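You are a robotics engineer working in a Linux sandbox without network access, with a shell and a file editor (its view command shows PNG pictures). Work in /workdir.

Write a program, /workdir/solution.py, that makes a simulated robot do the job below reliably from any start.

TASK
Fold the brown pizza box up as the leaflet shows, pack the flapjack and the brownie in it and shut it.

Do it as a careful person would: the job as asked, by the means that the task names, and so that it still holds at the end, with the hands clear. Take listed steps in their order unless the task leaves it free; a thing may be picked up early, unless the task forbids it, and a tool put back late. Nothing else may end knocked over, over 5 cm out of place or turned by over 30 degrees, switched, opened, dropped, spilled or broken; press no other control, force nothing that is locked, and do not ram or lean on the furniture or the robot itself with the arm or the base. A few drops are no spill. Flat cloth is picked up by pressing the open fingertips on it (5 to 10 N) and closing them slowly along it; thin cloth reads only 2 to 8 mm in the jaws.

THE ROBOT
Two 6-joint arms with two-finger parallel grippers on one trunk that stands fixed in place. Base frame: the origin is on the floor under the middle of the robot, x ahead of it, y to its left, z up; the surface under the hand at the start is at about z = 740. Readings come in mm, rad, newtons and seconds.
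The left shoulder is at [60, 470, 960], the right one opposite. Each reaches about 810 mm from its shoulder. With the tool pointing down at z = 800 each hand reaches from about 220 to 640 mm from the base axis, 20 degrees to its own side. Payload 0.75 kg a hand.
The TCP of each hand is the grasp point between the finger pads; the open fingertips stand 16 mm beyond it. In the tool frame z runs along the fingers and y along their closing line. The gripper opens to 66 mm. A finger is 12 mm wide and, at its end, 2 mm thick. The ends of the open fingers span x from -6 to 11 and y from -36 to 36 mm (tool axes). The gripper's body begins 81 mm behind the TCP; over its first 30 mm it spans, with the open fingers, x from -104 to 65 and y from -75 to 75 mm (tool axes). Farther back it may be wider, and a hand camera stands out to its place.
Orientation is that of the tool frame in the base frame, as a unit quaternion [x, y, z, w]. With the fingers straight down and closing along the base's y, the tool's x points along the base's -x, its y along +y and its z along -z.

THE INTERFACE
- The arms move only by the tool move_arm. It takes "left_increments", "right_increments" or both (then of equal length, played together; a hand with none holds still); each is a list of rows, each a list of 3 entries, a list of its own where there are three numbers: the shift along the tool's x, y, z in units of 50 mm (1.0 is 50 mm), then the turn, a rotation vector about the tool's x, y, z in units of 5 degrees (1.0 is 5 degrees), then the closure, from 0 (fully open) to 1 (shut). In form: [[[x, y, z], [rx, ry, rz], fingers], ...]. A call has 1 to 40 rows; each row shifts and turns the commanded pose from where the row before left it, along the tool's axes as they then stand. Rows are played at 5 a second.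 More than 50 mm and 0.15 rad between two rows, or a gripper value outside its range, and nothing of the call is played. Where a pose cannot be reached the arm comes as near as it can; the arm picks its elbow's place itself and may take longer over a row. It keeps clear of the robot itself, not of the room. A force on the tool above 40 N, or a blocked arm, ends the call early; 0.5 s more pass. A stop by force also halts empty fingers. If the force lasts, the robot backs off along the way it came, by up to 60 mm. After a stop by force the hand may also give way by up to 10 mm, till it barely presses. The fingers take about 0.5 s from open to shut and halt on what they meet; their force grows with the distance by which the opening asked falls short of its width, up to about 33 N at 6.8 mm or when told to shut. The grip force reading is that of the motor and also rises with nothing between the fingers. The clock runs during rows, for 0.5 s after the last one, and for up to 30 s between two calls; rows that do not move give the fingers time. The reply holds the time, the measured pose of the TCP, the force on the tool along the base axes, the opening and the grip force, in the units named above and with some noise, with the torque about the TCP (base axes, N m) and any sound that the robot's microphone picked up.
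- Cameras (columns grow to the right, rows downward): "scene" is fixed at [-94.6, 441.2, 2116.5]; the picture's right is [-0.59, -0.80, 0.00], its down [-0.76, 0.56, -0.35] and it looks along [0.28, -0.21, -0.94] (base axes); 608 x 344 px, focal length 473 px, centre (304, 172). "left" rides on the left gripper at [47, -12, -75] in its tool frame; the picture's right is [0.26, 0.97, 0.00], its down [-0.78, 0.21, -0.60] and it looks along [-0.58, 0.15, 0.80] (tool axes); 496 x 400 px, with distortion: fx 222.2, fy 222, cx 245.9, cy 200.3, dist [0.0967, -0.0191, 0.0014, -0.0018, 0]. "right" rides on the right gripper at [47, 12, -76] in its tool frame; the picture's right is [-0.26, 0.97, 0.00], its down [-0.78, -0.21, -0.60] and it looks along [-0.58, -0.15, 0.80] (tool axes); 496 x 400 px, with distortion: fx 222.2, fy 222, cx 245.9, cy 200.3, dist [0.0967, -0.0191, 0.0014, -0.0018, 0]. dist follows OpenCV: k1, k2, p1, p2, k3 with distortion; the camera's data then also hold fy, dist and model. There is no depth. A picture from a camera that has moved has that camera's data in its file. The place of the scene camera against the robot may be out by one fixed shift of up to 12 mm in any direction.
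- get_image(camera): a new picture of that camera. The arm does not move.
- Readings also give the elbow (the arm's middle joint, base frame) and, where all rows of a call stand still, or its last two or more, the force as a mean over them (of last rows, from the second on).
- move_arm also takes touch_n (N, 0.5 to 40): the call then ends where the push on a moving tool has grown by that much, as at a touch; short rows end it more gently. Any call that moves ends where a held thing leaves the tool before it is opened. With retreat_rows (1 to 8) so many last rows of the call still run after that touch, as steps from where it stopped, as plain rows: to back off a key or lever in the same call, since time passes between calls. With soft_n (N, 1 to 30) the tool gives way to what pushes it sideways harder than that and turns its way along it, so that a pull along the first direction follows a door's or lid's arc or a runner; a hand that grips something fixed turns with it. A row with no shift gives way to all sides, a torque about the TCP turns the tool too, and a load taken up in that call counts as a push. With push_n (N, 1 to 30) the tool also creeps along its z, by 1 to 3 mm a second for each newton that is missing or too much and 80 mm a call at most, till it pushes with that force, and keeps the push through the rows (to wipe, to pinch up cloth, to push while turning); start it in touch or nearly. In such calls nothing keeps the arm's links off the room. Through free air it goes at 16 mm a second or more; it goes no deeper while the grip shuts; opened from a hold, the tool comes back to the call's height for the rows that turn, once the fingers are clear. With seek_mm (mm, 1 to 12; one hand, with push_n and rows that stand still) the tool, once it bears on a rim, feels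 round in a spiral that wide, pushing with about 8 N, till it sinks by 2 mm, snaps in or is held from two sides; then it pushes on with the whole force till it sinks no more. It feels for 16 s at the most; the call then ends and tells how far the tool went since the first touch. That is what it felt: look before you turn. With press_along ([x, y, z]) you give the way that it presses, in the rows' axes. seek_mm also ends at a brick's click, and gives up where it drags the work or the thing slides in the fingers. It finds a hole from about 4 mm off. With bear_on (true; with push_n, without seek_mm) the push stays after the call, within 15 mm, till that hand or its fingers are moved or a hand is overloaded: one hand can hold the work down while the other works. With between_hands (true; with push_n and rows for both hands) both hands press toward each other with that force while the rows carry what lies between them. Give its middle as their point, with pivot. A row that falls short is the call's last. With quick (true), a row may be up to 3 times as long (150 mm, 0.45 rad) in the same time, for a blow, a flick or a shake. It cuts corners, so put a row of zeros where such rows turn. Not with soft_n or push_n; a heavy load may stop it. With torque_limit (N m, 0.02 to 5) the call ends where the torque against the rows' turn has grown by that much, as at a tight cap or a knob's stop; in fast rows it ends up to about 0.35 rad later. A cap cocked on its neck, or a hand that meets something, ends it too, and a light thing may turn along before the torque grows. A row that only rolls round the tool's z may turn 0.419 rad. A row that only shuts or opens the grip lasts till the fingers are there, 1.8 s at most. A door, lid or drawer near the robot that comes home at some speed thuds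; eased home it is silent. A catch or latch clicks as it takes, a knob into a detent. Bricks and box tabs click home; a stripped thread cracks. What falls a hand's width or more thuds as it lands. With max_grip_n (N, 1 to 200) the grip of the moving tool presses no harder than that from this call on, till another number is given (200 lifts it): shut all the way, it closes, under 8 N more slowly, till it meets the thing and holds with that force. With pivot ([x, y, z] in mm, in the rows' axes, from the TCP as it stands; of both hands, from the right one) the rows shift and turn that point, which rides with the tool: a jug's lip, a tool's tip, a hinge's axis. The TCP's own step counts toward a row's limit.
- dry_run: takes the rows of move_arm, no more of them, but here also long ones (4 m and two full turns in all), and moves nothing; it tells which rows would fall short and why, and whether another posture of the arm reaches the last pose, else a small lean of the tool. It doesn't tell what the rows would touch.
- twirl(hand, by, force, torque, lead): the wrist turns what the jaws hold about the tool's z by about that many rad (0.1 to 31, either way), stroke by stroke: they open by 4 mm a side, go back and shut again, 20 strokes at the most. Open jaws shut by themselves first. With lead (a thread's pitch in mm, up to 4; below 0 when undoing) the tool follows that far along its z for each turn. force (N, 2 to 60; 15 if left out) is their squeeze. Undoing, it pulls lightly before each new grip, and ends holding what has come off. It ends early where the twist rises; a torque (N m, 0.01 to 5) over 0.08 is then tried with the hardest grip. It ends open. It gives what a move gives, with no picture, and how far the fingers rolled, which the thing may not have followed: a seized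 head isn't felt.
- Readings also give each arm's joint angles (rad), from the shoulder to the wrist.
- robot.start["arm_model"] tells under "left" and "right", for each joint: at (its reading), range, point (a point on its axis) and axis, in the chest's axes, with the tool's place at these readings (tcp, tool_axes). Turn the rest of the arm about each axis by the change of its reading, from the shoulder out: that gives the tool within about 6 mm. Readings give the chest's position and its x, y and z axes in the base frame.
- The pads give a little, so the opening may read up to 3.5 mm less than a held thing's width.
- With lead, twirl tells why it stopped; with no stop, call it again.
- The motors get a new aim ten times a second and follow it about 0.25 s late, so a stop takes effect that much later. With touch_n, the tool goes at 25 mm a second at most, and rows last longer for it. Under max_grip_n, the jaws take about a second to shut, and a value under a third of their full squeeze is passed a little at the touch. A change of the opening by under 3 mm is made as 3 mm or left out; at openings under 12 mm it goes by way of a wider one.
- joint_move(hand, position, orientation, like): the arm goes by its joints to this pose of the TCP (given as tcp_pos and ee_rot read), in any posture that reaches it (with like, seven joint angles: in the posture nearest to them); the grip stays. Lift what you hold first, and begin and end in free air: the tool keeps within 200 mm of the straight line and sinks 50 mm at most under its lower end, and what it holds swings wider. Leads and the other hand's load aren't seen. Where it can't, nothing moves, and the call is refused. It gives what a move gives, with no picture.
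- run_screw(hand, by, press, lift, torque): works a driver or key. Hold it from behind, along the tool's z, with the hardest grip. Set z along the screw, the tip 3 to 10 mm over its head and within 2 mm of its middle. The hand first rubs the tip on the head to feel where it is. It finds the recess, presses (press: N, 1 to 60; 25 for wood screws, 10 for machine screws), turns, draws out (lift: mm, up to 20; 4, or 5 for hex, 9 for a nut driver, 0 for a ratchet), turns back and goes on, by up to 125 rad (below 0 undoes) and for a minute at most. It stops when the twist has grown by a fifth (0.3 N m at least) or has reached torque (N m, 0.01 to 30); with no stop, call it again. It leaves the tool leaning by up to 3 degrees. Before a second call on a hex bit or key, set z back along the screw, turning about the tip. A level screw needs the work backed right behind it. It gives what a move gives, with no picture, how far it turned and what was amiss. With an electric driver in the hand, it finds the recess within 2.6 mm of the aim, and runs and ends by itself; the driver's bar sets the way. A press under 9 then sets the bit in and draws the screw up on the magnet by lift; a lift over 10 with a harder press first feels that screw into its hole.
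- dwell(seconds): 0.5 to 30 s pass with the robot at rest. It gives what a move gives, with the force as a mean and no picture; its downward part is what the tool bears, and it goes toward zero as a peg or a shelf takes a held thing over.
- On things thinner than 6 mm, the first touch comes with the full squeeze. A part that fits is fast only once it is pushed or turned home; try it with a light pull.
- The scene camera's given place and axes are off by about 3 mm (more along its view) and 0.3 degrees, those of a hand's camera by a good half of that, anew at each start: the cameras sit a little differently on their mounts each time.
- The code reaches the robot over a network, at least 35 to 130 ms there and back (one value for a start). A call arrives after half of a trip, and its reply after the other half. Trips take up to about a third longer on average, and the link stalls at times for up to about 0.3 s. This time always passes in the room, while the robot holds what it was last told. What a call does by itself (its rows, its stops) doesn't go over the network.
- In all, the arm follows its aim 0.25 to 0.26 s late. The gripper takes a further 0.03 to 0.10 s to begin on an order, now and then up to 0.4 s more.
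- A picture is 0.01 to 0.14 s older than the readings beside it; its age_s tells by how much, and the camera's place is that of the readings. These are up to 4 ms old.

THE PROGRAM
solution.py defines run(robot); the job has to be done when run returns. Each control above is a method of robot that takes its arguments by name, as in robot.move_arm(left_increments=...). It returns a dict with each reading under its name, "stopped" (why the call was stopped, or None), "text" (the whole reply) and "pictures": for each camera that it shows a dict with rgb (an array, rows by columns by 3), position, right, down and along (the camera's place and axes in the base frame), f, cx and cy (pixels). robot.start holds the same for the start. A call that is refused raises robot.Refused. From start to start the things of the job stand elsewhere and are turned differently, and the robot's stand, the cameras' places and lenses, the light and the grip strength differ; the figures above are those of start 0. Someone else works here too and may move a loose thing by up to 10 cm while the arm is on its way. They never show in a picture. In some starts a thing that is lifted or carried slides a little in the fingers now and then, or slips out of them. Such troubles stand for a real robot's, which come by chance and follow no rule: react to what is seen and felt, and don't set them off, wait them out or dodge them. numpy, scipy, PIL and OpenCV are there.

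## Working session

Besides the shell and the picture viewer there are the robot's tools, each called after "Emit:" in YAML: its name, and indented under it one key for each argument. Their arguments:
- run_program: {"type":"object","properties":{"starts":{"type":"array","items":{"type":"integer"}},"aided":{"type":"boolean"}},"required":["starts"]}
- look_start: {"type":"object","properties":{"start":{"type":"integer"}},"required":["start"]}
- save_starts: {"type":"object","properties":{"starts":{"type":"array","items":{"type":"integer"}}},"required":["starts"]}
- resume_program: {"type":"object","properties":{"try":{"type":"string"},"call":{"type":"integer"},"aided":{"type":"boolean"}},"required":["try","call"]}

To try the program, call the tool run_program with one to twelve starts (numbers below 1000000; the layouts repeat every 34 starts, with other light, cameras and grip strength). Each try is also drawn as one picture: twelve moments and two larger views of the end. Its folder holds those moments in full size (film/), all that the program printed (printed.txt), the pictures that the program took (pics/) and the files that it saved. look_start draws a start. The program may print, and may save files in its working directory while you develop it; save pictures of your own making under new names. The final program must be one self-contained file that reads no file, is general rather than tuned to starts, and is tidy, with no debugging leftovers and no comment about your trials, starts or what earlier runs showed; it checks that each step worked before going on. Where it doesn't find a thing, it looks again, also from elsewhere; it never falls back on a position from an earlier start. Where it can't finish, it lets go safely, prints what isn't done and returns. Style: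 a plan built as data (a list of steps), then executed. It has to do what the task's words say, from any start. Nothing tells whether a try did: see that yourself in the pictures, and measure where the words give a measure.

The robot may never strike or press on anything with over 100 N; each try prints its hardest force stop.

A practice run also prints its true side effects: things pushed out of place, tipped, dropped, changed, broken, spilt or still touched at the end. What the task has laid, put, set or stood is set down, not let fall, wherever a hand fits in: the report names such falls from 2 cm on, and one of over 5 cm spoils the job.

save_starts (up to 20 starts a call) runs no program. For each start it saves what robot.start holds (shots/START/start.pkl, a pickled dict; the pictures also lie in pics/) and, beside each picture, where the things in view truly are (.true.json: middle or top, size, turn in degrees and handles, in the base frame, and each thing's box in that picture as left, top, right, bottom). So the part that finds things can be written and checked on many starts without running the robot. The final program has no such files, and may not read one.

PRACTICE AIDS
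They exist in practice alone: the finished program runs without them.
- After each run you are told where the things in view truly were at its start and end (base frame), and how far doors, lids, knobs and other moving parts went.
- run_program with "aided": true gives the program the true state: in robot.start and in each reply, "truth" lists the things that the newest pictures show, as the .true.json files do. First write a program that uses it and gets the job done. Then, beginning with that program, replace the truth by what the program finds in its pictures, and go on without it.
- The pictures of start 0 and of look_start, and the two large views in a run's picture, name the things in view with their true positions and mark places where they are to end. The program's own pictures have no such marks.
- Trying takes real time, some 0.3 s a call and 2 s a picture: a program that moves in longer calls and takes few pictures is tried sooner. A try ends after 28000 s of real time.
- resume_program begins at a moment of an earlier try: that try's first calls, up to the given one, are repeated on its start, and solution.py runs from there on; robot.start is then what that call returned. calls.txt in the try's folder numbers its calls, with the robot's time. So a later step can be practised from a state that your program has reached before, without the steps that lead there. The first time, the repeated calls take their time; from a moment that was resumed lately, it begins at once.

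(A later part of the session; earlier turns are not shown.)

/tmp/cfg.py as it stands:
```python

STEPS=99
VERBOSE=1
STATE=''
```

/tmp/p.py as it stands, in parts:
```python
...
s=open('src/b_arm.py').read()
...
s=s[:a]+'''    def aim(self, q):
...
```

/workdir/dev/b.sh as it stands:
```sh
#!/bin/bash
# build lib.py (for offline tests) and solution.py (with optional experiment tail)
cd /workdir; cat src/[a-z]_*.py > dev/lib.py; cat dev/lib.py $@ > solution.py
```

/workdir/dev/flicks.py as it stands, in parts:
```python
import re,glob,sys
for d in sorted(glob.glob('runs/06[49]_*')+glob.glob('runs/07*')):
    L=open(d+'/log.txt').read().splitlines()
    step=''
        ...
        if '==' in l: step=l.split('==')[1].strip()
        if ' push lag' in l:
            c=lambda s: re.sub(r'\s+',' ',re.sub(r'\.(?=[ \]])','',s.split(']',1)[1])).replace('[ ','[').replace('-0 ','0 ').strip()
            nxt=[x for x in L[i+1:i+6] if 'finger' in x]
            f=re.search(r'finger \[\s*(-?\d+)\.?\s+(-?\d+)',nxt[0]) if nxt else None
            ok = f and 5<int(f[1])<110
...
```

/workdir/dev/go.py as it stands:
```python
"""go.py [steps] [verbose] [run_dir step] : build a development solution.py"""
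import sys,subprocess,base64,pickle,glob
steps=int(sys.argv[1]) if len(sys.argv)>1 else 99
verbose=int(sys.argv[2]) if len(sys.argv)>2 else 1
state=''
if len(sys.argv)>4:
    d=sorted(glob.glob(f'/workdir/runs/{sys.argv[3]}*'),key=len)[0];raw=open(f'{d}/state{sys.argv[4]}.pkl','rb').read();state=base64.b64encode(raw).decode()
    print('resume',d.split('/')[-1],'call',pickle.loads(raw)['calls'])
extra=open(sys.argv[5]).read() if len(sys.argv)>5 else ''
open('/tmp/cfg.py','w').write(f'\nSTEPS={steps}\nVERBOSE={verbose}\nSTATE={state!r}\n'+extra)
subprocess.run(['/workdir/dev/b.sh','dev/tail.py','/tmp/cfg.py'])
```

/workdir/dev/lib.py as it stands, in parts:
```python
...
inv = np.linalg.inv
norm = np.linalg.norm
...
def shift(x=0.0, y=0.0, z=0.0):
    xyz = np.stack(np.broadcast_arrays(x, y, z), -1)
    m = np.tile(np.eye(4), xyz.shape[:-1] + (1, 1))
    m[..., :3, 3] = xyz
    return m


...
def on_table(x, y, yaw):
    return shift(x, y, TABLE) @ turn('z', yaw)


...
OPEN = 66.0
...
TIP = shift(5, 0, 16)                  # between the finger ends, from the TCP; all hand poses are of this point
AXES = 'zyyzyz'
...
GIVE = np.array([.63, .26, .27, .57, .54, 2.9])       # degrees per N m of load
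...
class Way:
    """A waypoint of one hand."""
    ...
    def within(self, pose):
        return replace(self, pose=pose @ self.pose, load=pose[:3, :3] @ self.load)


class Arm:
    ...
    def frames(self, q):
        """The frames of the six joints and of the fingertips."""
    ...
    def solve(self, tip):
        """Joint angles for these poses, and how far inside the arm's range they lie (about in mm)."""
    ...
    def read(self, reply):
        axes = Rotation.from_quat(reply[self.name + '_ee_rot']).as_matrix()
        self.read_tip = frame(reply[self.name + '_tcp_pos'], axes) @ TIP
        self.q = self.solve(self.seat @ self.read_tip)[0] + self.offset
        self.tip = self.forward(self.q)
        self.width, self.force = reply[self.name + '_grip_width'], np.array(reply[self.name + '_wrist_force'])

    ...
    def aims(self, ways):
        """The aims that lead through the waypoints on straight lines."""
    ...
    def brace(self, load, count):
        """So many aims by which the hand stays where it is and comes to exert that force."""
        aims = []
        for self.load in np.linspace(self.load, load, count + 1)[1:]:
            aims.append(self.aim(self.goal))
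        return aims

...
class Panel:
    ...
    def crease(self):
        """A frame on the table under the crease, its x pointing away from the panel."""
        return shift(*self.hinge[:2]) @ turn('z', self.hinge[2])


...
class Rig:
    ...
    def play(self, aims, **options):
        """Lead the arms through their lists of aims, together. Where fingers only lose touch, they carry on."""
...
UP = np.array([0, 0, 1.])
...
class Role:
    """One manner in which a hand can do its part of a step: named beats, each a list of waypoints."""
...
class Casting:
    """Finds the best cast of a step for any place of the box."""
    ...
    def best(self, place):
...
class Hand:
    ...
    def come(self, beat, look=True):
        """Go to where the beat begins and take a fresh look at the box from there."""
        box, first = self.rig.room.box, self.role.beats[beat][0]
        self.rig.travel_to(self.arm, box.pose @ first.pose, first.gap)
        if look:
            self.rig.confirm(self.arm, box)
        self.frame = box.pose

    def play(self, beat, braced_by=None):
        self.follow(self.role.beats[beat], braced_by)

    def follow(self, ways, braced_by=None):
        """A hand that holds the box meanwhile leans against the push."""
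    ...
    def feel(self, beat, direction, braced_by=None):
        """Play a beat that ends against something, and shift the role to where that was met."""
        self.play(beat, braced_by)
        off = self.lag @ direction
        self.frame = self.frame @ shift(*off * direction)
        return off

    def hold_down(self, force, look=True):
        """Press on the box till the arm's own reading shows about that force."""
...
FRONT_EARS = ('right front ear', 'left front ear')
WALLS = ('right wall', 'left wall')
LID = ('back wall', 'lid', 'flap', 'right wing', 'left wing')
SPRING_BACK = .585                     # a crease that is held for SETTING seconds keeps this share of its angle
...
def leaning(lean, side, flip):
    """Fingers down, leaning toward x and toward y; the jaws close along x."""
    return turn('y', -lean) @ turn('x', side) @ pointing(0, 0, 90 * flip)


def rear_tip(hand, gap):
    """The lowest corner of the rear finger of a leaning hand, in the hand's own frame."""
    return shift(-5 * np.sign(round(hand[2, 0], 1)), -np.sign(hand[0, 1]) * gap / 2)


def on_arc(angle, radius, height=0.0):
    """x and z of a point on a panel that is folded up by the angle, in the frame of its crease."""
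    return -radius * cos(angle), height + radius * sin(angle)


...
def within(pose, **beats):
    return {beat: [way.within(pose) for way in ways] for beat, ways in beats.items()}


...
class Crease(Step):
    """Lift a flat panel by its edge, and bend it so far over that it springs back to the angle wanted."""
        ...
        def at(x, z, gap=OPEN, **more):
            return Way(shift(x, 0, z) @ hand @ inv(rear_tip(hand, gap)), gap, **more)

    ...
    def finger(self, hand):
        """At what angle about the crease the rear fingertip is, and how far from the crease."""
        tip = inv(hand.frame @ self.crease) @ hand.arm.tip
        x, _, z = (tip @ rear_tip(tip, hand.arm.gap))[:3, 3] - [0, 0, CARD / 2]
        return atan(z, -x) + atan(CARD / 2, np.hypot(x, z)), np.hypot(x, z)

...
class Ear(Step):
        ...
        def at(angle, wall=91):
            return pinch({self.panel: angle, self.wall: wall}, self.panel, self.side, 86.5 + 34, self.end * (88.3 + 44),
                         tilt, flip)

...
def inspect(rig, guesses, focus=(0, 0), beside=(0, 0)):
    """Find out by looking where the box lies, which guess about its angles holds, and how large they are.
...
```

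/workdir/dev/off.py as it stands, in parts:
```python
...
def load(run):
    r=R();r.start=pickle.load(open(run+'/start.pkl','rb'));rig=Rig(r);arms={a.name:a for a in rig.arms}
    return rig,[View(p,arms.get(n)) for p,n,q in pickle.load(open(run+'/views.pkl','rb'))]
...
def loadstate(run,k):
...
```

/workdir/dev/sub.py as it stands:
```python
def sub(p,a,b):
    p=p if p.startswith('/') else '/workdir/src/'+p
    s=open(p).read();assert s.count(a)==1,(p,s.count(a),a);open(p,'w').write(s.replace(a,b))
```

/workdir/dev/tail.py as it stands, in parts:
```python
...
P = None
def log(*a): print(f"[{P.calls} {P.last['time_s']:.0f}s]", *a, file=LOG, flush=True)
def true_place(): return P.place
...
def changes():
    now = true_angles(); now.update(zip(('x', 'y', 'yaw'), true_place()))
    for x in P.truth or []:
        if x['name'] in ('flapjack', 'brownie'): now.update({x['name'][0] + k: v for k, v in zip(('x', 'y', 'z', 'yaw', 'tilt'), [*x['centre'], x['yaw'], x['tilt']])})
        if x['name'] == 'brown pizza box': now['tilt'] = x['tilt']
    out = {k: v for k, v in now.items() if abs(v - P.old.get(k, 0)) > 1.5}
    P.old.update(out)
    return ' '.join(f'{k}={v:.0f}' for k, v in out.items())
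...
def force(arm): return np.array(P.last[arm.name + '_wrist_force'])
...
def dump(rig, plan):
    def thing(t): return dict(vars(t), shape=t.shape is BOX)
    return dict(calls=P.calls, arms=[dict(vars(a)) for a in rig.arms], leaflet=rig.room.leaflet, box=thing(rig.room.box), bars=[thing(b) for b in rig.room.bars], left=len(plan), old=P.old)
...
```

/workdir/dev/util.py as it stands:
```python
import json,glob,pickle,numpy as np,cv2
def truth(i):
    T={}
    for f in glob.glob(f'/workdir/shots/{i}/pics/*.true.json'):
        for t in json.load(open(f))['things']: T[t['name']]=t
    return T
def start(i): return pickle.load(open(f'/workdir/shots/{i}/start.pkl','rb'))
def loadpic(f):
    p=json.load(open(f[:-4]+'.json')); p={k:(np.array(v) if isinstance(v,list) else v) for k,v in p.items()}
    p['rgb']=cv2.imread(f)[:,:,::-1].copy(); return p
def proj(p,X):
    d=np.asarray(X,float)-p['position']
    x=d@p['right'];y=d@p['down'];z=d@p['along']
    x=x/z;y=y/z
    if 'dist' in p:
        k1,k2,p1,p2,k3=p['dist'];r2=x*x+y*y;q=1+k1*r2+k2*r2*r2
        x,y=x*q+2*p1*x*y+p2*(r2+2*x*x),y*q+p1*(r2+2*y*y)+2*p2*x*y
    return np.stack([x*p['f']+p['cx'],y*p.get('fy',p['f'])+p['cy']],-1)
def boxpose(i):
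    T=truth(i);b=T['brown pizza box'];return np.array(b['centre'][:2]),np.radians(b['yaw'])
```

```bash
cd /workdir; cat > dev/flick2.py <<'EOF'
from off import *
import re
def giv(arm,q,load):
    fr=arm.frames(q);at=np.array([f[:3,3] for f in fr]);ax=np.array([f[:3,'xyz'.index(a)] for f,a in zip(fr,AXES)])
    return GIVE*(np.cross(at[6]-at[:6],load)*ax).sum(1)/1000
for d in sorted(glob.glob('runs/064_*')+glob.glob('runs/069_*')+glob.glob('runs/07*')):
    L=open(d+'/log.txt').read().splitlines();k=None;last=None
    for i,l in enumerate(L):
        m=re.search(r'== (\d+)',l)
        if m:k=int(m[1])
        m=re.search(r'cast (\w+) spare (\d+) at \[(.*)\]',l)
        if m:place=np.array(m[3].split(),float)
        if ' push lag' in l:
            nxt=[x for x in L[i+1:i+6] if 'finger' in x]
            f=re.search(r'finger \[\s*(-?\d+)\.?\s+(-?\d+)',nxt[0]) if nxt else None
            res=int(f[1]) if f else -1
            F=np.array(re.search(r'F\[(.*?)\]',l)[1].split(),float)
            rig,plan=loadstate(d[5:],k);st=plan[0]
            if st.panel!=['right wall','left wall',0,0,0,0,0,0,'right wing','left wing','flap'][k]: continue
            c=Casting(rig,st,rig.room.box.angles).best(place)
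            if not c.arm: continue
            w=c.roles[0].beats['push'][-1];loc=inv(st.crease)@w.pose;w=w.within(on_table(*place))
            q=c.arm.solve(w.pose)[0];g=giv(c.arm,q,w.load)
            side=np.degrees(np.arcsin(loc[1,2]));flip=np.sign(loc[0,1])
            print(d[6:].replace('_start','/'),k,c.arm.name[0],f'side {side:.0f} flip {flip:.0f} give',np.round(g,0).astype(int),f'F {norm(F[:2]):.0f} ->',res,'' if 5<res<110 else 'SLIP',flush=True)
EOF
./py dev/flick2.py | sed 's/  */ /g' > /tmp/fl.txt; grep -c . /tmp/fl.txt; grep -E "SLIP" /tmp/fl.txt; echo; grep -v SLIP /tmp/fl.txt | grep -E "^[0-9/]+ [01] " | sed 's/side //; s/flip //; s/give //' | paste - -
```

```text
92
64/1 0 l side 15 flip 1 give [-6 0 1 -1 1 0] F 11 -> 140 SLIP
64/1 0 l side 15 flip 1 give [-6 0 1 -1 1 0] F 12 -> 143 SLIP
64/1 0 l side 15 flip 1 give [-6 0 1 -1 1 0] F 13 -> 137 SLIP
64/1 0 l side 15 flip -1 give [-6 0 0 -1 1 0] F 10 -> -1 SLIP
64/12 8 l side 25 flip -1 give [-4 1 1 0 2 0] F 17 -> -1 SLIP
69/34 10 l side -15 flip -1 give [-4 0 -1 -2 -1 0] F 1 -> -1 SLIP
70/42 8 l side -15 flip -1 give [-5 0 0 -2 0 0] F 12 -> 127 SLIP
70/45 1 r side -35 flip -1 give [7 0 0 1 1 0] F 10 -> 165 SLIP
70/45 1 r side -35 flip -1 give [7 0 0 1 1 0] F 12 -> 164 SLIP
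70/47 1 r side -35 flip 1 give [7 0 0 1 1 0] F 12 -> 162 SLIP
70/47 1 r side -35 flip 1 give [7 0 0 1 1 0] F 14 -> 160 SLIP
70/47 1 r side -35 flip 1 give [7 0 0 1 1 0] F 13 -> 162 SLIP
70/47 1 r side -35 flip 1 give [7 0 0 1 1 0] F 13 -> 160 SLIP

64/12 0 l 35 1 [-5 1 1 0 2 0] F 16 -> 51 	64/12 1 r 35 1 [-2 -1 -2 1 -1 0] F 21 -> 45 
64/24 0 l 35 1 [-4 1 1 0 2 0] F 14 -> 53 	64/24 1 l -35 -1 [ 2 -1 -2 -1 -1 0] F 19 -> 44 
64/3 0 l 35 1 [-4 1 1 0 2 0] F 15 -> 53 	64/3 1 r 35 1 [-2 -1 -2 1 -1 0] F 16 -> 43 
69/34 0 l 15 1 [-5 1 1 -1 1 0] F 15 -> 48 	69/34 1 l -25 -1 [ 6 0 -1 1 -1 0] F 21 -> 33 
69/35 0 l 25 1 [-7 0 1 -1 1 0] F 14 -> 43 	69/35 1 r 35 1 [-3 -1 -2 1 -2 0] F 16 -> 43 
69/36 0 r -25 -1 [5 1 1 1 2 0] F 16 -> 51 	69/36 1 l -25 -1 [ 6 0 -1 1 -1 0] F 16 -> 38 
69/38 0 l 15 1 [-5 0 0 -1 1 0] F 14 -> 45 	69/38 1 r 35 1 [-2 -1 -2 1 -2 0] F 21 -> 40 
69/39 0 l 35 1 [-4 1 1 0 2 0] F 19 -> 53 	69/39 1 r 25 1 [-6 0 -1 -1 -1 0] F 17 -> 30 
69/43 0 l -15 -1 [-4 0 0 -2 0 0] F 14 -> 82 	69/43 1 r -25 -1 [7 0 0 1 1 0] F 13 -> 44 
70/40 0 l 25 -1 [-5 1 1 -1 2 0] F 16 -> 51 	70/40 1 l -25 -1 [ 6 0 -1 1 -1 0] F 15 -> 36 
70/41 0 l 15 -1 [-6 0 0 -1 0 0] F 12 -> 49 	70/41 1 r 25 1 [-4 -1 -1 0 -2 0] F 19 -> 34 
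70/42 0 l -25 -1 [-4 0 0 -2 0 0] F 12 -> 43 	70/42 1 r 35 1 [-2 -1 -2 1 -2 0] F 18 -> 32 
70/44 0 l -15 -1 [-3 0 0 -2 0 0] F 12 -> 47 	70/44 1 r -25 -1 [7 0 0 1 1 0] F 15 -> 46 
70/45 0 l -25 -1 [-4 0 0 -2 0 0] F 12 -> 48 	70/45 1 r -35 -1 [7 0 0 1 1 0] F 11 -> 77 
70/47 0 l -15 -1 [-5 0 0 -2 0 0] F 13 -> 44 	70/48 0 l 35 1 [-7 0 1 -1 2 0] F 13 -> 42 
70/48 1 r 35 1 [-3 -1 -2 1 -2 0] F 17 -> 57 	70/49 0 l -25 -1 [-5 0 0 -2 0 0] F 14 -> 47 
70/49 1 r 35 1 [-3 -1 -2 1 -2 0] F 23 -> 30 	
```

```bash
cd /workdir; cat > /tmp/e1.py <<'EOF'

def ex_perform(self, rig, hand, holder):
    np.set_printoptions(precision=1)
    def rep(tag):
        tip = inv(hand.frame @ self.crease) @ hand.arm.tip
        p = (tip @ rear_tip(tip, hand.arm.gap))[:3, 3]
        t = {x['name'][16:]: x for x in P.truth if x['name'].startswith('brown pizza box')}
        log(tag, 'tip', p, 'F', (hand.frame @ self.crease)[:3, :3].T @ force(hand.arm), 'dq', hand.arm.q - hand.arm.goal, 'LS', t['left side']['now'], 'box', true_place())
    holder.hold_down(27)
    hand.come('touch')
    hand.feel('touch', UP); rep('touch')
    for w in hand.role.beats['push']:
        hand.follow([w], holder); rep(' push')
    off = hand.lag @ self.crease[:3, 0]
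    hand.frame = hand.frame @ shift(*off * self.crease[:3, 0])
    rep('pushed')
    for w in hand.role.beats['flick'][:5]:
        hand.follow([w], holder); rep(' flick')
    raise SystemError
Crease.perform = ex_perform
EOF
python3 dev/go.py 1 0 070_start47 1 /tmp/e1.py
```

```text
resume 070_start47 call 129
```

Emit:
resume_program:
  try: "070_start47"
  call: 129
  aided: true

```text
start 47: the program ran to its end; ended at 458 s after 30 calls; force stops 0; side effects: bake box is still touched; picture: runs/071_start47/film.png
truly, at the start (base frame, mm): brown pizza box middle [356.0, 283.0, 741.0], turned 70.0 degrees; flapjack middle [552.0, -57.0, 748.0], turned 36.0 degrees; brown pizza box inside top [355.0, 283.0, 743.0], turned 70.0 degrees; brownie middle [621.0, 117.0, 748.0], turned 0.0 degrees; leaflet middle [512.0, 528.0, 873.0], turned -42.0 degrees; brown pizza box right side middle [396.0, 391.0, 741.0], turned to -0.0 degrees (shut 90.0, open 0.0); brown pizza box right back ear middle [285.0, 431.0, 741.0], turned to 0.0 degrees (shut 90.0, open 0.0); brown pizza box right front ear middle [506.0, 351.0, 741.0], turned to -0.0 degrees (shut 90.0, open 0.0); brown pizza box back wall middle [243.0, 324.0, 741.0], turned to -0.0 degrees (shut 90.0, open 0.0); brown pizza box left front ear middle [428.0, 134.0, 741.0], turned to -0.0 degrees (shut 90.0, open 0.0); brown pizza box front wall middle [469.0, 242.0, 741.0], turned to -0.0 degrees (shut 90.0, open 0.0); brown pizza box left side middle [317.0, 174.0, 741.0], turned to 0.0 degrees (shut 90.0, open 0.0); brown pizza box wall top middle [499.0, 231.0, 741.0], turned to -0.0 degrees (shut 90.0, open 0.0); brown pizza box right lid wing middle [168.0, 462.0, 741.0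], turned to 0.0 degrees (shut 90.0, open 0.0); brown pizza box inner wall middle [529.0, 220.0, 741.0], turned to -0.0 degrees (shut 90.0, open 0.0); brown pizza box lid middle [135.0, 363.0, 741.0], turned to 0.0 degrees (shut 90.0, open 0.0)
truly, at the end (base frame, mm): brown pizza box middle [487.0, 59.0, 741.0], turned 138.0 degrees; brown pizza box inside top [486.0, 57.0, 743.0], turned 138.0 degrees; brownie middle [199.0, 889.0, 748.0], turned 59.0 degrees; brown pizza box right side middle [423.0, 115.0, 770.0], turned to 92.9 degrees (shut 90.0, open 0.0); brown pizza box left side middle [572.0, -18.0, 742.0], turned to 0.0 degrees (shut 90.0, open 0.0); brown pizza box front wall middle [567.0, 148.0, 742.0], turned to 0.1 degrees (shut 90.0, open 0.0); brown pizza box back wall middle [406.0, -31.0, 742.0], turned to 0.2 degrees (shut 90.0, open 0.0); brown pizza box left front ear middle [651.0, 69.0, 742.0], turned to 0.1 degrees (shut 90.0, open 0.0); brown pizza box left back ear middle [494.0, -106.0, 742.0], turned to 0.4 degrees (shut 90.0, open 0.0); brown pizza box wall top middle [588.0, 172.0, 742.0], turned to -0.0 degrees (shut 90.0, open 0.0); brown pizza box inner wall middle [609.0, 195.0, 742.0], turned to -0.0 degrees (shut 90.0, open 0.0); brown pizza box lid middle [330.0, -117.0, 741.0], turned to -0.3 degrees (shut 90.0, open 0.0); brown pizza box left lid wing middle [405.0, -189.0, 741.0], turned to 0.1 degrees (shut 90.0, open 0.0); brown pizza box right lid wing middle [250.0, -49.0, 741.0], turned to 0.0 degrees (shut 90.0, open 0.0); brown pizza box lid flap middle [256.0, -199.0, 741.0], turned to 0.0 degrees (shut 90.0, open 0.0); leaflet middle [512.0, 528.0, 873.0], turned -42.0 degrees
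truly, parts that move: brown pizza box right side turns from 90 (shut) to 0 (open) degrees: -0 at the start, -0 to 158.1 on the way, 92.9 at the end; brown pizza box right back ear turns from 90 (shut) to 0 (open) degrees: 0 at the start, -69 to 0.1 on the way, -37.2 at the end; brown pizza box right front ear turns from 90 (shut) to 0 (open) degrees: -0 at the start, -69 to -0 on the way, -37.2 at the end; brown pizza box back wall turns from 90 (shut) to 0 (open) degrees: -0 at the start, -0.2 to 0.2 on the way, 0.2 at the end; brown pizza box left front ear turns from 90 (shut) to 0 (open) degrees: -0 at the start, -0 to 0.2 on the way, 0.1 at the end; brown pizza box front wall turns from 90 (shut) to 0 (open) degrees: -0 at the start, -0 to 0.2 on the way, 0.1 at the end; brown pizza box left side turns from 90 (shut) to 0 (open) degrees: 0 at the start, 0 to 9.4 on the way, 0 at the end; brown pizza box wall top turns from 90 (shut) to 0 (open) degrees: -0 at the start, -0 to -0 on the way, -0 at the end
```

```bash
cd /workdir; cat runs/071_start47/log.txt | sed 's/  */ /g' | cut -c1-200
```

```text
[129 373s] == 1 fold up the left wall
[129 373s] slide [433. 103. 59.] -> [480. 60. 139.]
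[135 419s] slid to [480. 60. 139.] x=486 y=60 yaw=138
[139 431s] inspect err [-5. -4. 1.] rb:-30/-37 rf:-32/-37 | 
[139 431s] cast right spare 5 at [481. 56. 139.]
[149 450s] touch tip [-73.6 -1.5 -0. ] F [ 3. 12.8 14.1] dq [-0.4 0.7 -1.3 0. 0.5 -0.1] LS 0.0 box [486. 59. 138.]
[150 450s] push tip [-73.7 -2. 0. ] F [-0.4 2.4 8.2] dq [-0.6 0.5 -0.8 0.5 -0.2 -0.6] LS 0.0 box [486. 59. 138.]
[151 452s] push tip [-71.9 -0.8 0.6] F [-3.4 -5.5 0.8] dq [-1. 0.4 -0.6 -0.4 -0.6 0.1] LS 0.0 box [486. 59. 138.]
[152 453s] push tip [-54.5 -1.9 0.6] F [-6.9 0.2 -0.4] dq [ 0.4 0.2 -0.5 -0.4 -0. 0.4] LS 0.0 box [486. 59. 138.]
[153 454s] push tip [-54.3 -1.9 0.7] F [-11.5 -1.2 -1.4] dq [ 0.4 0.2 -0.4 -0.4 -0. 0.5] LS 0.0 box [486.2 59. 138.1]
[153 454s] pushed tip [-57.7 -1.9 0.7] F [-11.5 -1.2 -1.4] dq [ 0.4 0.2 -0.4 -0.4 -0. 0.5] LS 0.0 box [486.2 59. 138.1]
[154 454s] flick tip [-57.9 -1.9 0.7] F [-11.1 -4.5 -1.4] dq [ 0. 0.4 -0.9 -0.3 0.3 0.1] LS 0.1 box [486.2 59. 138.1]
[155 455s] flick tip [-57.8 -1.9 4.2] F [-10.2 -6.7 -3.4] dq [ 0. 0.7 -0.9 -0.1 0.1 -0.1] LS 3.6 box [486.2 59. 138.1]
[156 456s] flick tip [-57.3 -1.9 9.7] F [-11.6 -7.5 -3.5] dq [-0. 0.8 -1. -0.1 0. -0.2] LS 9.4 box [486.2 59. 138.1]
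[157 457s] flick tip [-53.1 0.1 14.2] F [-6.3 -3.1 -1.5] dq [ 0.1 0.4 0.1 0.3 -0.5 -0.3] LS 0.4 box [486.2 59. 138.1]
[158 458s] flick tip [17.6 -1.9 11.9] F [-0.4 -5.8 -2.4] dq [5.6 0.8 0.4 0.8 0.1 0.2] LS 0.0 box [486.8 58.6 138.3]
FAILED Traceback (most recent call last):
 File "solution.py", line 2516, in run
 carry_out(rig, stations, plan); plan.pop(0)
 ~~~~~~~~~^^^^^^^^^^^^^^^^^^^^^
 File "solution.py", line 2382, in carry_out
 step.perform(rig, Hand(rig, cast.arm, lead), *(Hand(rig, rig.other(cast.arm), role) for role in helps))
 ~~~~~~~~~~~~^^^^^^^^^^^^^^^^^^^^^^^^^^^^^^^^^^^^^^^^^^^^^^^^^^^^^^^^^^^^^^^^^^^^^^^^^^^^^^^^^^^^^^^^^^^
 File "solution.py", line 2543, in ex_perform
 raise SystemError
SystemError

[159 458s] end 
```

```bash
cd /workdir; cat > dev/e_flick.py <<'EOF'

def variant(self, side, flip, N=17, down=0, lean=9, steps=9, **_):
    hand, edge = leaning(lean, side, flip), self.length
    def at(x, z, gap=OPEN, **more):
        return Way(shift(x, 0, z) @ hand @ inv(rear_tip(hand, gap)), gap, **more)
    outside = -edge - 11
    d = np.array([0, 0, -down])
    return Role(within(self.crease,
        touch=[at(outside, 50), at(outside, 12), at(outside, 0, load=(0, 0, -6), pace=4, rest=1)],
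        push=[at(outside + 2, 0, load=(0, 0, -max(2, down))), at(-edge, 0, load=(0, 0, -max(2, down)), pace=3),
              at(-edge, 0, load=push(0, min(N, 9), 0) + d), at(-edge, 0, load=push(0, N, 0) + d, rest=1)],
        flick=[at(*on_arc(a, edge), load=push(a, N, min(5.5, a / 1.8))) for a in np.linspace(0, 50, steps)]))
def ex_perform(self, rig, hand, holder):
    global MOST_GIVE
    np.set_printoptions(precision=1)
    def rep(tag):
        tip = inv(hand.frame @ self.crease) @ hand.arm.tip
        p = (tip @ rear_tip(tip, hand.arm.gap))[:3, 3]
        log(tag, 'tip', p, 'F', (hand.frame @ self.crease)[:3, :3].T @ force(hand.arm), changes())
    loc = inv(self.crease) @ hand.role.beats['push'][-1].pose
    side, flip = round(np.degrees(np.arcsin(loc[1, 2]))), np.sign(loc[0, 1])
    side, flip = next((s, f) for s in (-35, -25, -15, 15, 25, 35) for f in (1, -1) if np.allclose(leaning(9, s, f)[:3, :3], loc[:3, :3], atol=.01))
    log('role', side, flip)
    holder.hold_down(27)
    for v in VARIANTS:
        MOST_GIVE = v.get('give', 5.6)
        hand.role = variant(self, v.get('side', side), v.get('flip', flip), **{k: x for k, x in v.items() if k not in ('side', 'flip')})
        try:
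            hand.come('touch')
            hand.feel('touch', UP)
            hand.feel('push', self.crease[:3, 0], holder)
            rep(f'{v} pushed')
            if v.get('lateral'):
                hand.frame = hand.frame @ shift(*(hand.lag @ self.crease[:3, 1]) * self.crease[:3, 1])
            hand.play('flick', holder)
            rep('   flicked')
            if 5 < self.finger(hand)[0] < 110: log('SUCCESS'); break
        except Trouble as t:
            log('trouble', t); break
        hand.arm.goal = hand.arm.q; hand.arm.load = np.zeros(3)
        rig.play({hand.arm: hand.arm.aims([Way(shift(z=15) @ hand.arm.tip)]), holder.arm: holder.arm.brace(np.r_[0, 0, holder.arm.load[2]], 1)})
        hand.play('touch') if 0 else hand.follow(hand.role.beats['touch'][:1])
    raise SystemExit
Crease.perform = ex_perform
def prepare(rig, stations, steps):
    inspect(rig, [{}])
    return Casting(rig, steps[0], rig.room.box.angles).best(rig.room.box.state[:3])
EOF
cat > dev/st.py <<'EOF'
"""st.py run k call x y yaw -> runs/run/state99.pkl : state k, but at another call with the box elsewhere"""
import sys,pickle,glob
d=glob.glob(f'/workdir/runs/{sys.argv[1]}*')[0];s=pickle.load(open(f'{d}/state{sys.argv[2]}.pkl','rb'))
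s['calls']=int(sys.argv[3]);s['box']['state'][:3]=list(map(float,sys.argv[4:7]));pickle.dump(s,open(f'{d}/state99.pkl','wb'))
EOF
python3 dev/st.py 071_start47 1 139 481 56 139
(cat dev/e_flick.py; echo "VARIANTS=[dict(N=9,lateral=1),dict(N=9,steps=4),dict(N=9,down=5),dict(N=9,down=5,lean=2),dict(N=9,down=5,lean=20),dict(N=9,down=5,lean=2,lateral=1),dict(lateral=1),dict(steps=4),dict(down=5),dict(down=5,lean=2),dict(give=6.4)]") > /tmp/e.py; python3 dev/go.py 1 0 071_start47 99 /tmp/e.py; sed -n 130,141p runs/071_start47/calls.txt | cut -c1-100
```

```text
resume 071_start47 call 139
130 406.1 s move_arm
131 406.2 s get_image
132 409.6 s move_arm
133 416.4 s move_arm
134 417.1 s move_arm
135 419.1 s move_arm
136 422.7 s move_arm
137 426.8 s move_arm
138 426.8 s get_image
139 430.9 s move_arm
140 437.6 s move_arm
141 437.7 s get_image
```

Emit:
resume_program:
  try: "071_start47"
  call: 139
  aided: true

```text
start 47: the program ran to its end; ended at 531 s after 64 calls; force stops 0; side effects: bake box is still touched; bake box left side is still touched; picture: runs/072_start47/film.png
truly, at the start (base frame, mm): brown pizza box middle [356.0, 283.0, 741.0], turned 70.0 degrees; flapjack middle [552.0, -57.0, 748.0], turned 36.0 degrees; brown pizza box inside top [355.0, 283.0, 743.0], turned 70.0 degrees; brownie middle [621.0, 117.0, 748.0], turned 0.0 degrees; leaflet middle [512.0, 528.0, 873.0], turned -42.0 degrees; brown pizza box right side middle [396.0, 391.0, 741.0], turned to -0.0 degrees (shut 90.0, open 0.0); brown pizza box right back ear middle [285.0, 431.0, 741.0], turned to 0.0 degrees (shut 90.0, open 0.0); brown pizza box right front ear middle [506.0, 351.0, 741.0], turned to -0.0 degrees (shut 90.0, open 0.0); brown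 pizza box back wall middle [243.0, 324.0, 741.0], turned to -0.0 degrees (shut 90.0, open 0.0); brown pizza box left front ear middle [428.0, 134.0, 741.0], turned to -0.0 degrees (shut 90.0, open 0.0); brown pizza box front wall middle [469.0, 242.0, 741.0], turned to -0.0 degrees (shut 90.0, open 0.0); brown pizza box left side middle [317.0, 174.0, 741.0], turned to 0.0 degrees (shut 90.0, open 0.0); brown pizza box wall top middle [499.0, 231.0, 741.0], turned to -0.0 degrees (shut 90.0, open 0.0); brown pizza box right lid wing middle [168.0, 462.0, 741.0], turned to 0.0 degrees (shut 90.0, open 0.0); brown pizza box inner wall middle [529.0, 220.0, 741.0], turned to -0.0 degrees (shut 90.0, open 0.0); brown pizza box lid middle [135.0, 363.0, 741.0], turned to 0.0 degrees (shut 90.0, open 0.0)
truly, at the end (base frame, mm): brown pizza box middle [485.0, 58.0, 741.0], turned 137.0 degrees; brown pizza box inside top [484.0, 56.0, 743.0], turned 137.0 degrees; brownie middle [199.0, 889.0, 748.0], turned 59.0 degrees; brown pizza box left side middle [566.0, -17.0, 758.0], turned to 34.0 degrees (shut 90.0, open 0.0); brown pizza box right side middle [423.0, 115.0, 770.0], turned to 92.8 degrees (shut 90.0, open 0.0); brown pizza box front wall middle [567.0, 146.0, 742.0], turned to 0.1 degrees (shut 90.0, open 0.0); brown pizza box left front ear middle [646.0, 69.0, 757.0], turned to 0.1 degrees (shut 90.0, open 0.0); brown pizza box left back ear middle [487.0, -103.0, 758.0], turned to 0.3 degrees (shut 90.0, open 0.0); brown pizza box back wall middle [404.0, -31.0, 742.0], turned to 0.1 degrees (shut 90.0, open 0.0); brown pizza box wall top middle [589.0, 169.0, 742.0], turned to -0.0 degrees (shut 90.0, open 0.0); brown pizza box inner wall middle [610.0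, 193.0, 742.0], turned to -0.0 degrees (shut 90.0, open 0.0); brown pizza box left lid wing middle [400.0, -189.0, 741.0], turned to 0.1 degrees (shut 90.0, open 0.0); brown pizza box lid middle [326.0, -115.0, 741.0], turned to -0.3 degrees (shut 90.0, open 0.0); brown pizza box right lid wing middle [247.0, -47.0, 741.0], turned to 0.0 degrees (shut 90.0, open 0.0); brown pizza box lid flap middle [251.0, -196.0, 741.0], turned to 0.0 degrees (shut 90.0, open 0.0); leaflet middle [512.0, 528.0, 873.0], turned -42.0 degrees
truly, parts that move: brown pizza box right side turns from 90 (shut) to 0 (open) degrees: -0 at the start, -0 to 94 on the way, 92.8 at the end; brown pizza box right back ear turns from 90 (shut) to 0 (open) degrees: 0 at the start, -37.3 to 0 on the way, -37.2 at the end; brown pizza box right front ear turns from 90 (shut) to 0 (open) degrees: -0 at the start, -37.3 to -0 on the way, -37.2 at the end; brown pizza box back wall turns from 90 (shut) to 0 (open) degrees: -0 at the start, -0.2 to 0.2 on the way, 0.1 at the end; brown pizza box left front ear turns from 90 (shut) to 0 (open) degrees: -0 at the start, -0 to 0.2 on the way, 0.1 at the end; brown pizza box front wall turns from 90 (shut) to 0 (open) degrees: -0 at the start, -0 to 0.2 on the way, 0.1 at the end; brown pizza box left side turns from 90 (shut) to 0 (open) degrees: 0 at the start, 0 to 34 on the way, 34 at the end; brown pizza box wall top turns from 90 (shut) to 0 (open) degrees: -0 at the start, -0 to -0 on the way, -0 at the end
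```

```bash
cd /workdir; cat $(ls -d runs/07* | tail -1)/log.txt | sed 's/  */ /g' | cut -c1-170
```

```text
[139 431s] == 1 fold up the left wall
[142 439s] inspect err [-5. -4. 1.] rb:-30/-37 rf:-31/-37 | x=486 y=60 yaw=138
[142 439s] role -35 1
[153 458s] {'N': 9, 'lateral': 1} pushed tip [-57.8 0.1 0.5] F [-7.7 -3.5 -1.4] 
[154 461s] flicked tip [14.8 2.4 31. ] F [ 0.1 -6. -1.9] 
[160 469s] {'N': 9, 'steps': 4} pushed tip [-57.8 -0. 0.7] F [-8.6 -3. -2. ] 
[161 470s] flicked tip [23.7 2.1 31.4] F [ 0.4 -4.2 -1.5] 
[167 478s] {'N': 9, 'down': 5} pushed tip [-57.8 0.5 0.3] F [-8.2 0.4 4.3] 
[168 480s] flicked tip [16.6 0.5 31.9] F [-0.4 -6.3 -1.5] 
[174 488s] {'N': 9, 'down': 5, 'lean': 2} pushed tip [-57.7 -0.6 0.7] F [-5.4 1.8 3.1] 
[175 490s] flicked tip [13.4 1.2 30.3] F [-0.6 -5.1 -2.4] 
[181 499s] {'N': 9, 'down': 5, 'lean': 20} pushed tip [-57.7 2. 0.2] F [-6.8 -2.6 3. ] 
[182 501s] flicked tip [20.1 2.9 30.2] F [-1.7 -5.7 -2.4] 
[188 509s] {'N': 9, 'down': 5, 'lean': 2, 'lateral': 1} pushed tip [-57.7 1.9 0.5] F [-6.4 -0.5 1.4] 
[189 512s] flicked tip [14.6 1.2 32.1] F [-1.5 -4.4 -0.9] 
[195 520s] {'lateral': 1} pushed tip [-57.7 -0.3 0.5] F [-11.9 -3.5 -1.9] 
[196 522s] flicked tip [36.8 8.4 16.2] F [-0.2 -4.7 -1.2] 
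[202 530s] {'steps': 4} pushed tip [-57.8 1.2 0.5] F [-12. -5.6 -0.3] 
[203 531s] flicked tip [-48.3 6.1 31.8] F [-13.1 -6.9 1.8] LS=34 y=58
[203 531s] SUCCESS
```

```bash
cd /workdir; sed -i 's/load=push(a, N, min(5.5, a \/ 1.8))) for a in np.linspace(0, 50, steps)/load=push(a, N, min(up, a * up \/ 10)), pace=60) for a in np.linspace(0, top, steps)/; s/steps=9, \*\*_/steps=9, up=5.5, top=50, **_/' dev/e_flick.py
(cat dev/e_flick.py; echo "VARIANTS=[dict(N=6,steps=3),dict(N=6,steps=2),dict(N=8,steps=3),dict(N=8,steps=2),dict(N=8,steps=3,side=-15),dict(N=8,steps=3,flip=-1),dict(N=10,steps=4),dict(N=10,steps=3),dict(N=10,steps=2),dict(steps=3)]") > /tmp/e.py; python3 dev/go.py 1 0 071_start47 99 /tmp/e.py
```

```text
resume 071_start47 call 139
```

Emit:
resume_program:
  try: "071_start47"
  call: 139
  aided: true

```text
start 47: the program ran to its end; ended at 488 s after 38 calls; force stops 0; side effects: bake box is still touched; picture: runs/073_start47/film.png
truly, at the start (base frame, mm): brown pizza box middle [356.0, 283.0, 741.0], turned 70.0 degrees; flapjack middle [552.0, -57.0, 748.0], turned 36.0 degrees; brown pizza box inside top [355.0, 283.0, 743.0], turned 70.0 degrees; brownie middle [621.0, 117.0, 748.0], turned 0.0 degrees; leaflet middle [512.0, 528.0, 873.0], turned -42.0 degrees; brown pizza box right side middle [396.0, 391.0, 741.0], turned to -0.0 degrees (shut 90.0, open 0.0); brown pizza box right back ear middle [285.0, 431.0, 741.0], turned to 0.0 degrees (shut 90.0, open 0.0); brown pizza box right front ear middle [506.0, 351.0, 741.0], turned to -0.0 degrees (shut 90.0, open 0.0); brown pizza box back wall middle [243.0, 324.0, 741.0], turned to -0.0 degrees (shut 90.0, open 0.0); brown pizza box left front ear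 middle [428.0, 134.0, 741.0], turned to -0.0 degrees (shut 90.0, open 0.0); brown pizza box front wall middle [469.0, 242.0, 741.0], turned to -0.0 degrees (shut 90.0, open 0.0); brown pizza box left side middle [317.0, 174.0, 741.0], turned to 0.0 degrees (shut 90.0, open 0.0); brown pizza box wall top middle [499.0, 231.0, 741.0], turned to -0.0 degrees (shut 90.0, open 0.0); brown pizza box right lid wing middle [168.0, 462.0, 741.0], turned to 0.0 degrees (shut 90.0, open 0.0); brown pizza box inner wall middle [529.0, 220.0, 741.0], turned to -0.0 degrees (shut 90.0, open 0.0); brown pizza box lid middle [135.0, 363.0, 741.0], turned to 0.0 degrees (shut 90.0, open 0.0)
truly, at the end (base frame, mm): brown pizza box middle [486.0, 60.0, 741.0], turned 138.0 degrees; brown pizza box inside top [484.0, 58.0, 743.0], turned 138.0 degrees; brownie middle [199.0, 889.0, 748.0], turned 59.0 degrees; brown pizza box right side middle [422.0, 116.0, 770.0], turned to 92.9 degrees (shut 90.0, open 0.0); brown pizza box left side middle [571.0, -17.0, 742.0], turned to 0.0 degrees (shut 90.0, open 0.0); brown pizza box front wall middle [566.0, 149.0, 742.0], turned to 0.1 degrees (shut 90.0, open 0.0); brown pizza box back wall middle [405.0, -30.0, 742.0], turned to 0.1 degrees (shut 90.0, open 0.0); brown pizza box left front ear middle [650.0, 71.0, 742.0], turned to 0.1 degrees (shut 90.0, open 0.0); brown pizza box right back ear middle [335.0, 45.0, 771.0], turned to -37.2 degrees (shut 90.0, open 0.0); brown pizza box left back ear middle [493.0, -105.0, 742.0], turned to 0.3 degrees (shut 90.0, open 0.0); brown pizza box wall top middle [587.0, 173.0, 742.0], turned to -0.0 degrees (shut 90.0, open 0.0); brown pizza box inner wall middle [608.0, 197.0, 742.0],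 turned to -0.0 degrees (shut 90.0, open 0.0); brown pizza box lid middle [329.0, -116.0, 741.0], turned to -0.3 degrees (shut 90.0, open 0.0); brown pizza box left lid wing middle [404.0, -188.0, 741.0], turned to 0.1 degrees (shut 90.0, open 0.0); brown pizza box right lid wing middle [249.0, -49.0, 741.0], turned to 0.0 degrees (shut 90.0, open 0.0); brown pizza box lid flap middle [255.0, -198.0, 741.0], turned to 0.0 degrees (shut 90.0, open 0.0)
truly, parts that move: brown pizza box right side turns from 90 (shut) to 0 (open) degrees: -0 at the start, -0 to 92.9 on the way, 92.9 at the end; brown pizza box right back ear turns from 90 (shut) to 0 (open) degrees: 0 at the start, -37.2 to 0 on the way, -37.2 at the end; brown pizza box right front ear turns from 90 (shut) to 0 (open) degrees: -0 at the start, -37.2 to -0 on the way, -37.2 at the end; brown pizza box back wall turns from 90 (shut) to 0 (open) degrees: -0 at the start, -0 to 0.2 on the way, 0.1 at the end; brown pizza box left front ear turns from 90 (shut) to 0 (open) degrees: -0 at the start, -0 to 0.2 on the way, 0.1 at the end; brown pizza box front wall turns from 90 (shut) to 0 (open) degrees: -0 at the start, -0 to 0.1 on the way, 0.1 at the end; brown pizza box left side turns from 90 (shut) to 0 (open) degrees: 0 at the start, 0 to 1.2 on the way, 0 at the end; brown pizza box wall top turns from 90 (shut) to 0 (open) degrees: -0 at the start, -0 to -0 on the way, -0 at the end
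```

```bash
cd /workdir; cat $(ls -d runs/07* | tail -1)/log.txt | sed 's/  */ /g' | cut -c1-170
```

```text
[139 431s] == 1 fold up the left wall
[142 439s] inspect err [-5. -4. 0.] rb:-30/-37 rf:-30/-37 | x=486 y=60 yaw=138
[142 439s] role -35 1
[153 458s] {'N': 6, 'steps': 3} pushed tip [-57.7 1.3 0.5] F [-5.1 -2.6 -1.3] 
[154 460s] flicked tip [16.3 -1.8 39. ] F [ 0.5 -4.5 -1.7] 
[160 467s] {'N': 6, 'steps': 2} pushed tip [-57.7 -1.3 0.4] F [-4.2 -1.9 -2.1] 
[161 468s] flicked tip [17.4 -1.7 38. ] F [ 0.3 -5.8 -1.6] 
[167 476s] {'N': 8, 'steps': 3} pushed tip [-57.8 0.5 0.4] F [-8. -6.6 -1.5] 
[168 477s] flicked tip [27. -0.2 32.8] F [-0.2 -5.9 -2.3] 
[174 484s] {'N': 8, 'steps': 2} pushed tip [-57.7 1. 1.6] F [-5.1 4.4 -1.1] 
[175 486s] flicked tip [29.4 -1.8 36.3] F [ 0.7 -5.1 -1.8] 
[177 488s] TROUBLE in come: the right hand cannot reach 
[177 488s] trouble the right hand cannot reach
```

```bash
cd /workdir; cat > /tmp/e2.py <<'EOF'
def ex_perform(self, rig, hand, holder):
    global MOST_GIVE
    np.set_printoptions(precision=1)
    holder.hold_down(27)
    hand.come('touch')
    hand.feel('touch', UP)
    hand.feel('push', self.crease[:3, 0], holder)
    way = hand.role.beats['push'][-1]
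    for MOST_GIVE in (5.6, 6, 6.3, 6.6, 6.9, 7.2, 7.5, 7.8, 8.2, 8.6, 9):
        w = replace(way, load=way.load * MOST_GIVE / 6.2, rest=4)
        try: hand.follow([w], holder)
        except Trouble as t: log('trouble', t, P.last['text'][-400:]); break
        a = hand.arm
        log(MOST_GIVE, 'lead', norm((a.sent @ TIP - a.read_tip)[:3, 3]).round(1), a.solve(a.seat @ a.sent @ TIP)[0] - (a.q - a.offset), 'F', (hand.frame @ self.crease)[:3, :3].T @ force(hand.arm), changes())
    raise SystemExit
Crease.perform = ex_perform
EOF
(cat dev/e_flick.py /tmp/e2.py) > /tmp/e.py; python3 dev/go.py 1 0 071_start47 99 /tmp/e.py
```

```text
resume 071_start47 call 139
```

Emit:
resume_program:
  try: "071_start47"
  call: 139

```text
start 47: the program ran to its end; ended at 470 s after 21 calls; force stops 0; side effects: bake box is still touched; picture: runs/074_start47/film.png
truly, at the start (base frame, mm): brown pizza box middle [356.0, 283.0, 741.0], turned 70.0 degrees; flapjack middle [552.0, -57.0, 748.0], turned 36.0 degrees; brown pizza box inside top [355.0, 283.0, 743.0], turned 70.0 degrees; brownie middle [621.0, 117.0, 748.0], turned 0.0 degrees; leaflet middle [512.0, 528.0, 873.0], turned -42.0 degrees; brown pizza box right side middle [396.0, 391.0, 741.0], turned to -0.0 degrees (shut 90.0, open 0.0); brown pizza box right back ear middle [285.0, 431.0, 741.0], turned to 0.0 degrees (shut 90.0, open 0.0); brown pizza box right front ear middle [506.0, 351.0, 741.0], turned to -0.0 degrees (shut 90.0, open 0.0); brown pizza box back wall middle [243.0, 324.0, 741.0], turned to -0.0 degrees (shut 90.0, open 0.0); brown pizza box left front ear middle [428.0, 134.0, 741.0], turned to -0.0 degrees (shut 90.0, open 0.0); brown pizza box front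 wall middle [469.0, 242.0, 741.0], turned to -0.0 degrees (shut 90.0, open 0.0); brown pizza box left side middle [317.0, 174.0, 741.0], turned to 0.0 degrees (shut 90.0, open 0.0); brown pizza box wall top middle [499.0, 231.0, 741.0], turned to -0.0 degrees (shut 90.0, open 0.0); brown pizza box right lid wing middle [168.0, 462.0, 741.0], turned to 0.0 degrees (shut 90.0, open 0.0); brown pizza box inner wall middle [529.0, 220.0, 741.0], turned to -0.0 degrees (shut 90.0, open 0.0); brown pizza box lid middle [135.0, 363.0, 741.0], turned to 0.0 degrees (shut 90.0, open 0.0)
truly, at the end (base frame, mm): brown pizza box middle [486.0, 60.0, 741.0], turned 138.0 degrees; brown pizza box inside top [484.0, 59.0, 743.0], turned 138.0 degrees; brownie middle [199.0, 889.0, 748.0], turned 59.0 degrees; brown pizza box left side middle [572.0, -17.0, 742.0], turned to 0.8 degrees (shut 90.0, open 0.0); brown pizza box right side middle [422.0, 117.0, 770.0], turned to 92.9 degrees (shut 90.0, open 0.0); brown pizza box front wall middle [566.0, 150.0, 742.0], turned to 0.0 degrees (shut 90.0, open 0.0); brown pizza box left front ear middle [650.0, 71.0, 742.0], turned to 0.1 degrees (shut 90.0, open 0.0); brown pizza box left back ear middle [493.0, -104.0, 742.0], turned to 0.4 degrees (shut 90.0, open 0.0); brown pizza box back wall middle [406.0, -30.0, 742.0], turned to 0.1 degrees (shut 90.0, open 0.0); brown pizza box right back ear middle [334.0, 45.0, 771.0], turned to -37.2 degrees (shut 90.0, open 0.0); brown pizza box wall top middle [587.0, 174.0, 742.0], turned to -0.0 degrees (shut 90.0, open 0.0); brown pizza box inner wall middle [608.0, 197.0, 742.0], turned to -0.0 degrees (shut 90.0, open 0.0); brown pizza box left lid wing middle [405.0, -188.0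, 741.0], turned to 0.1 degrees (shut 90.0, open 0.0); brown pizza box lid middle [329.0, -116.0, 741.0], turned to -0.3 degrees (shut 90.0, open 0.0); brown pizza box right lid wing middle [249.0, -49.0, 741.0], turned to 0.0 degrees (shut 90.0, open 0.0); brown pizza box lid flap middle [256.0, -198.0, 741.0], turned to 0.0 degrees (shut 90.0, open 0.0)
truly, parts that move: brown pizza box right side turns from 90 (shut) to 0 (open) degrees: -0 at the start, -0 to 92.9 on the way, 92.9 at the end; brown pizza box right back ear turns from 90 (shut) to 0 (open) degrees: 0 at the start, -37.2 to 0 on the way, -37.2 at the end; brown pizza box right front ear turns from 90 (shut) to 0 (open) degrees: -0 at the start, -37.2 to -0 on the way, -37.2 at the end; brown pizza box back wall turns from 90 (shut) to 0 (open) degrees: -0 at the start, -0 to 0.2 on the way, 0.1 at the end; brown pizza box left front ear turns from 90 (shut) to 0 (open) degrees: -0 at the start, -0 to 0.2 on the way, 0.1 at the end; brown pizza box front wall turns from 90 (shut) to 0 (open) degrees: -0 at the start, -0 to 0.1 on the way, 0 at the end; brown pizza box left side turns from 90 (shut) to 0 (open) degrees: 0 at the start, 0 to 1 on the way, 0.8 at the end; brown pizza box wall top turns from 90 (shut) to 0 (open) degrees: -0 at the start, -0 to -0 on the way, -0 at the end
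```

```bash
cd /workdir; cat $(ls -d runs/07* | tail -1)/log.txt | sed 's/  */ /g' | cut -c1-270
```

```text
[139 431s] == 1 fold up the left wall
[142 439s] inspect [480. 56. 139.] RS=93 rb=-30 rf=-34 | 
[153 459s] 5.6 lead 76.9 [ 5.6 -2.5 0.5 1.7 0.6 0. ] F [-11.8 -3.6 -1.4] 
[154 461s] 6 lead 81.2 [ 6. -2.4 0.6 1.8 0.4 0.2] F [-11.5 2.3 -0.7] 
[155 462s] 6.3 lead 84.7 [ 6.3 -2.3 0.4 1.8 0.7 0.3] F [-13.5 -3.2 -0.7] 
[156 464s] 6.6 lead 88.2 [ 6.6 -2.3 0.6 1.9 0.5 0.2] F [-14. -2.4 -1.6] 
[157 466s] 6.9 lead 91.8 [ 6.9 -2.3 0.5 2.1 0.7 0.2] F [-12.3 0.9 -1.7] 
[158 467s] 7.2 lead 95.4 [ 7.2 -2.3 0.5 1.9 0.7 0.4] F [-14.5 -1.6 -0.3] 
[159 469s] 7.5 lead 99.0 [ 7.5 -2.2 0.3 1.9 1. 0.4] F [-15. -1.9 -0.9] 
[160 470s] STOPPED stopped in row 3 (right hand): the arm was blocked; the commanded pose is now the measured one
[160 470s] > stops so far: 1
[160 470s] trouble stopped in row 3 (right hand): the arm was blocked; the commanded pose is now the measured one 93, 0.641, -0.36]
right_elbow: [295.0, -289.0, 1036.0]
left joints allow a turn about the tool's z of: [5.585, -0.349]
right joints allow a turn about the tool's z of: [3.316, -2.618]
chest position: [-0.0, 0.2, 959.9]
chest axes: [[1.0, 0.0, 0.0001], [0.0, 1.0, 0.0], [-0.0001, 0.0, 1.0]]
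stops so far: 1
stopped in row 3 (right hand): the arm was blocked; the commanded pose is now the measured one
```

```bash
cd /workdir; (cat dev/e_flick.py; echo "VARIANTS=[dict(N=22,steps=5,give=6.9),dict(N=22,steps=4,give=6.9)]") > /tmp/e.py; python3 dev/go.py 1 0 071_start47 99 /tmp/e.py
```

```text
resume 071_start47 call 139
```

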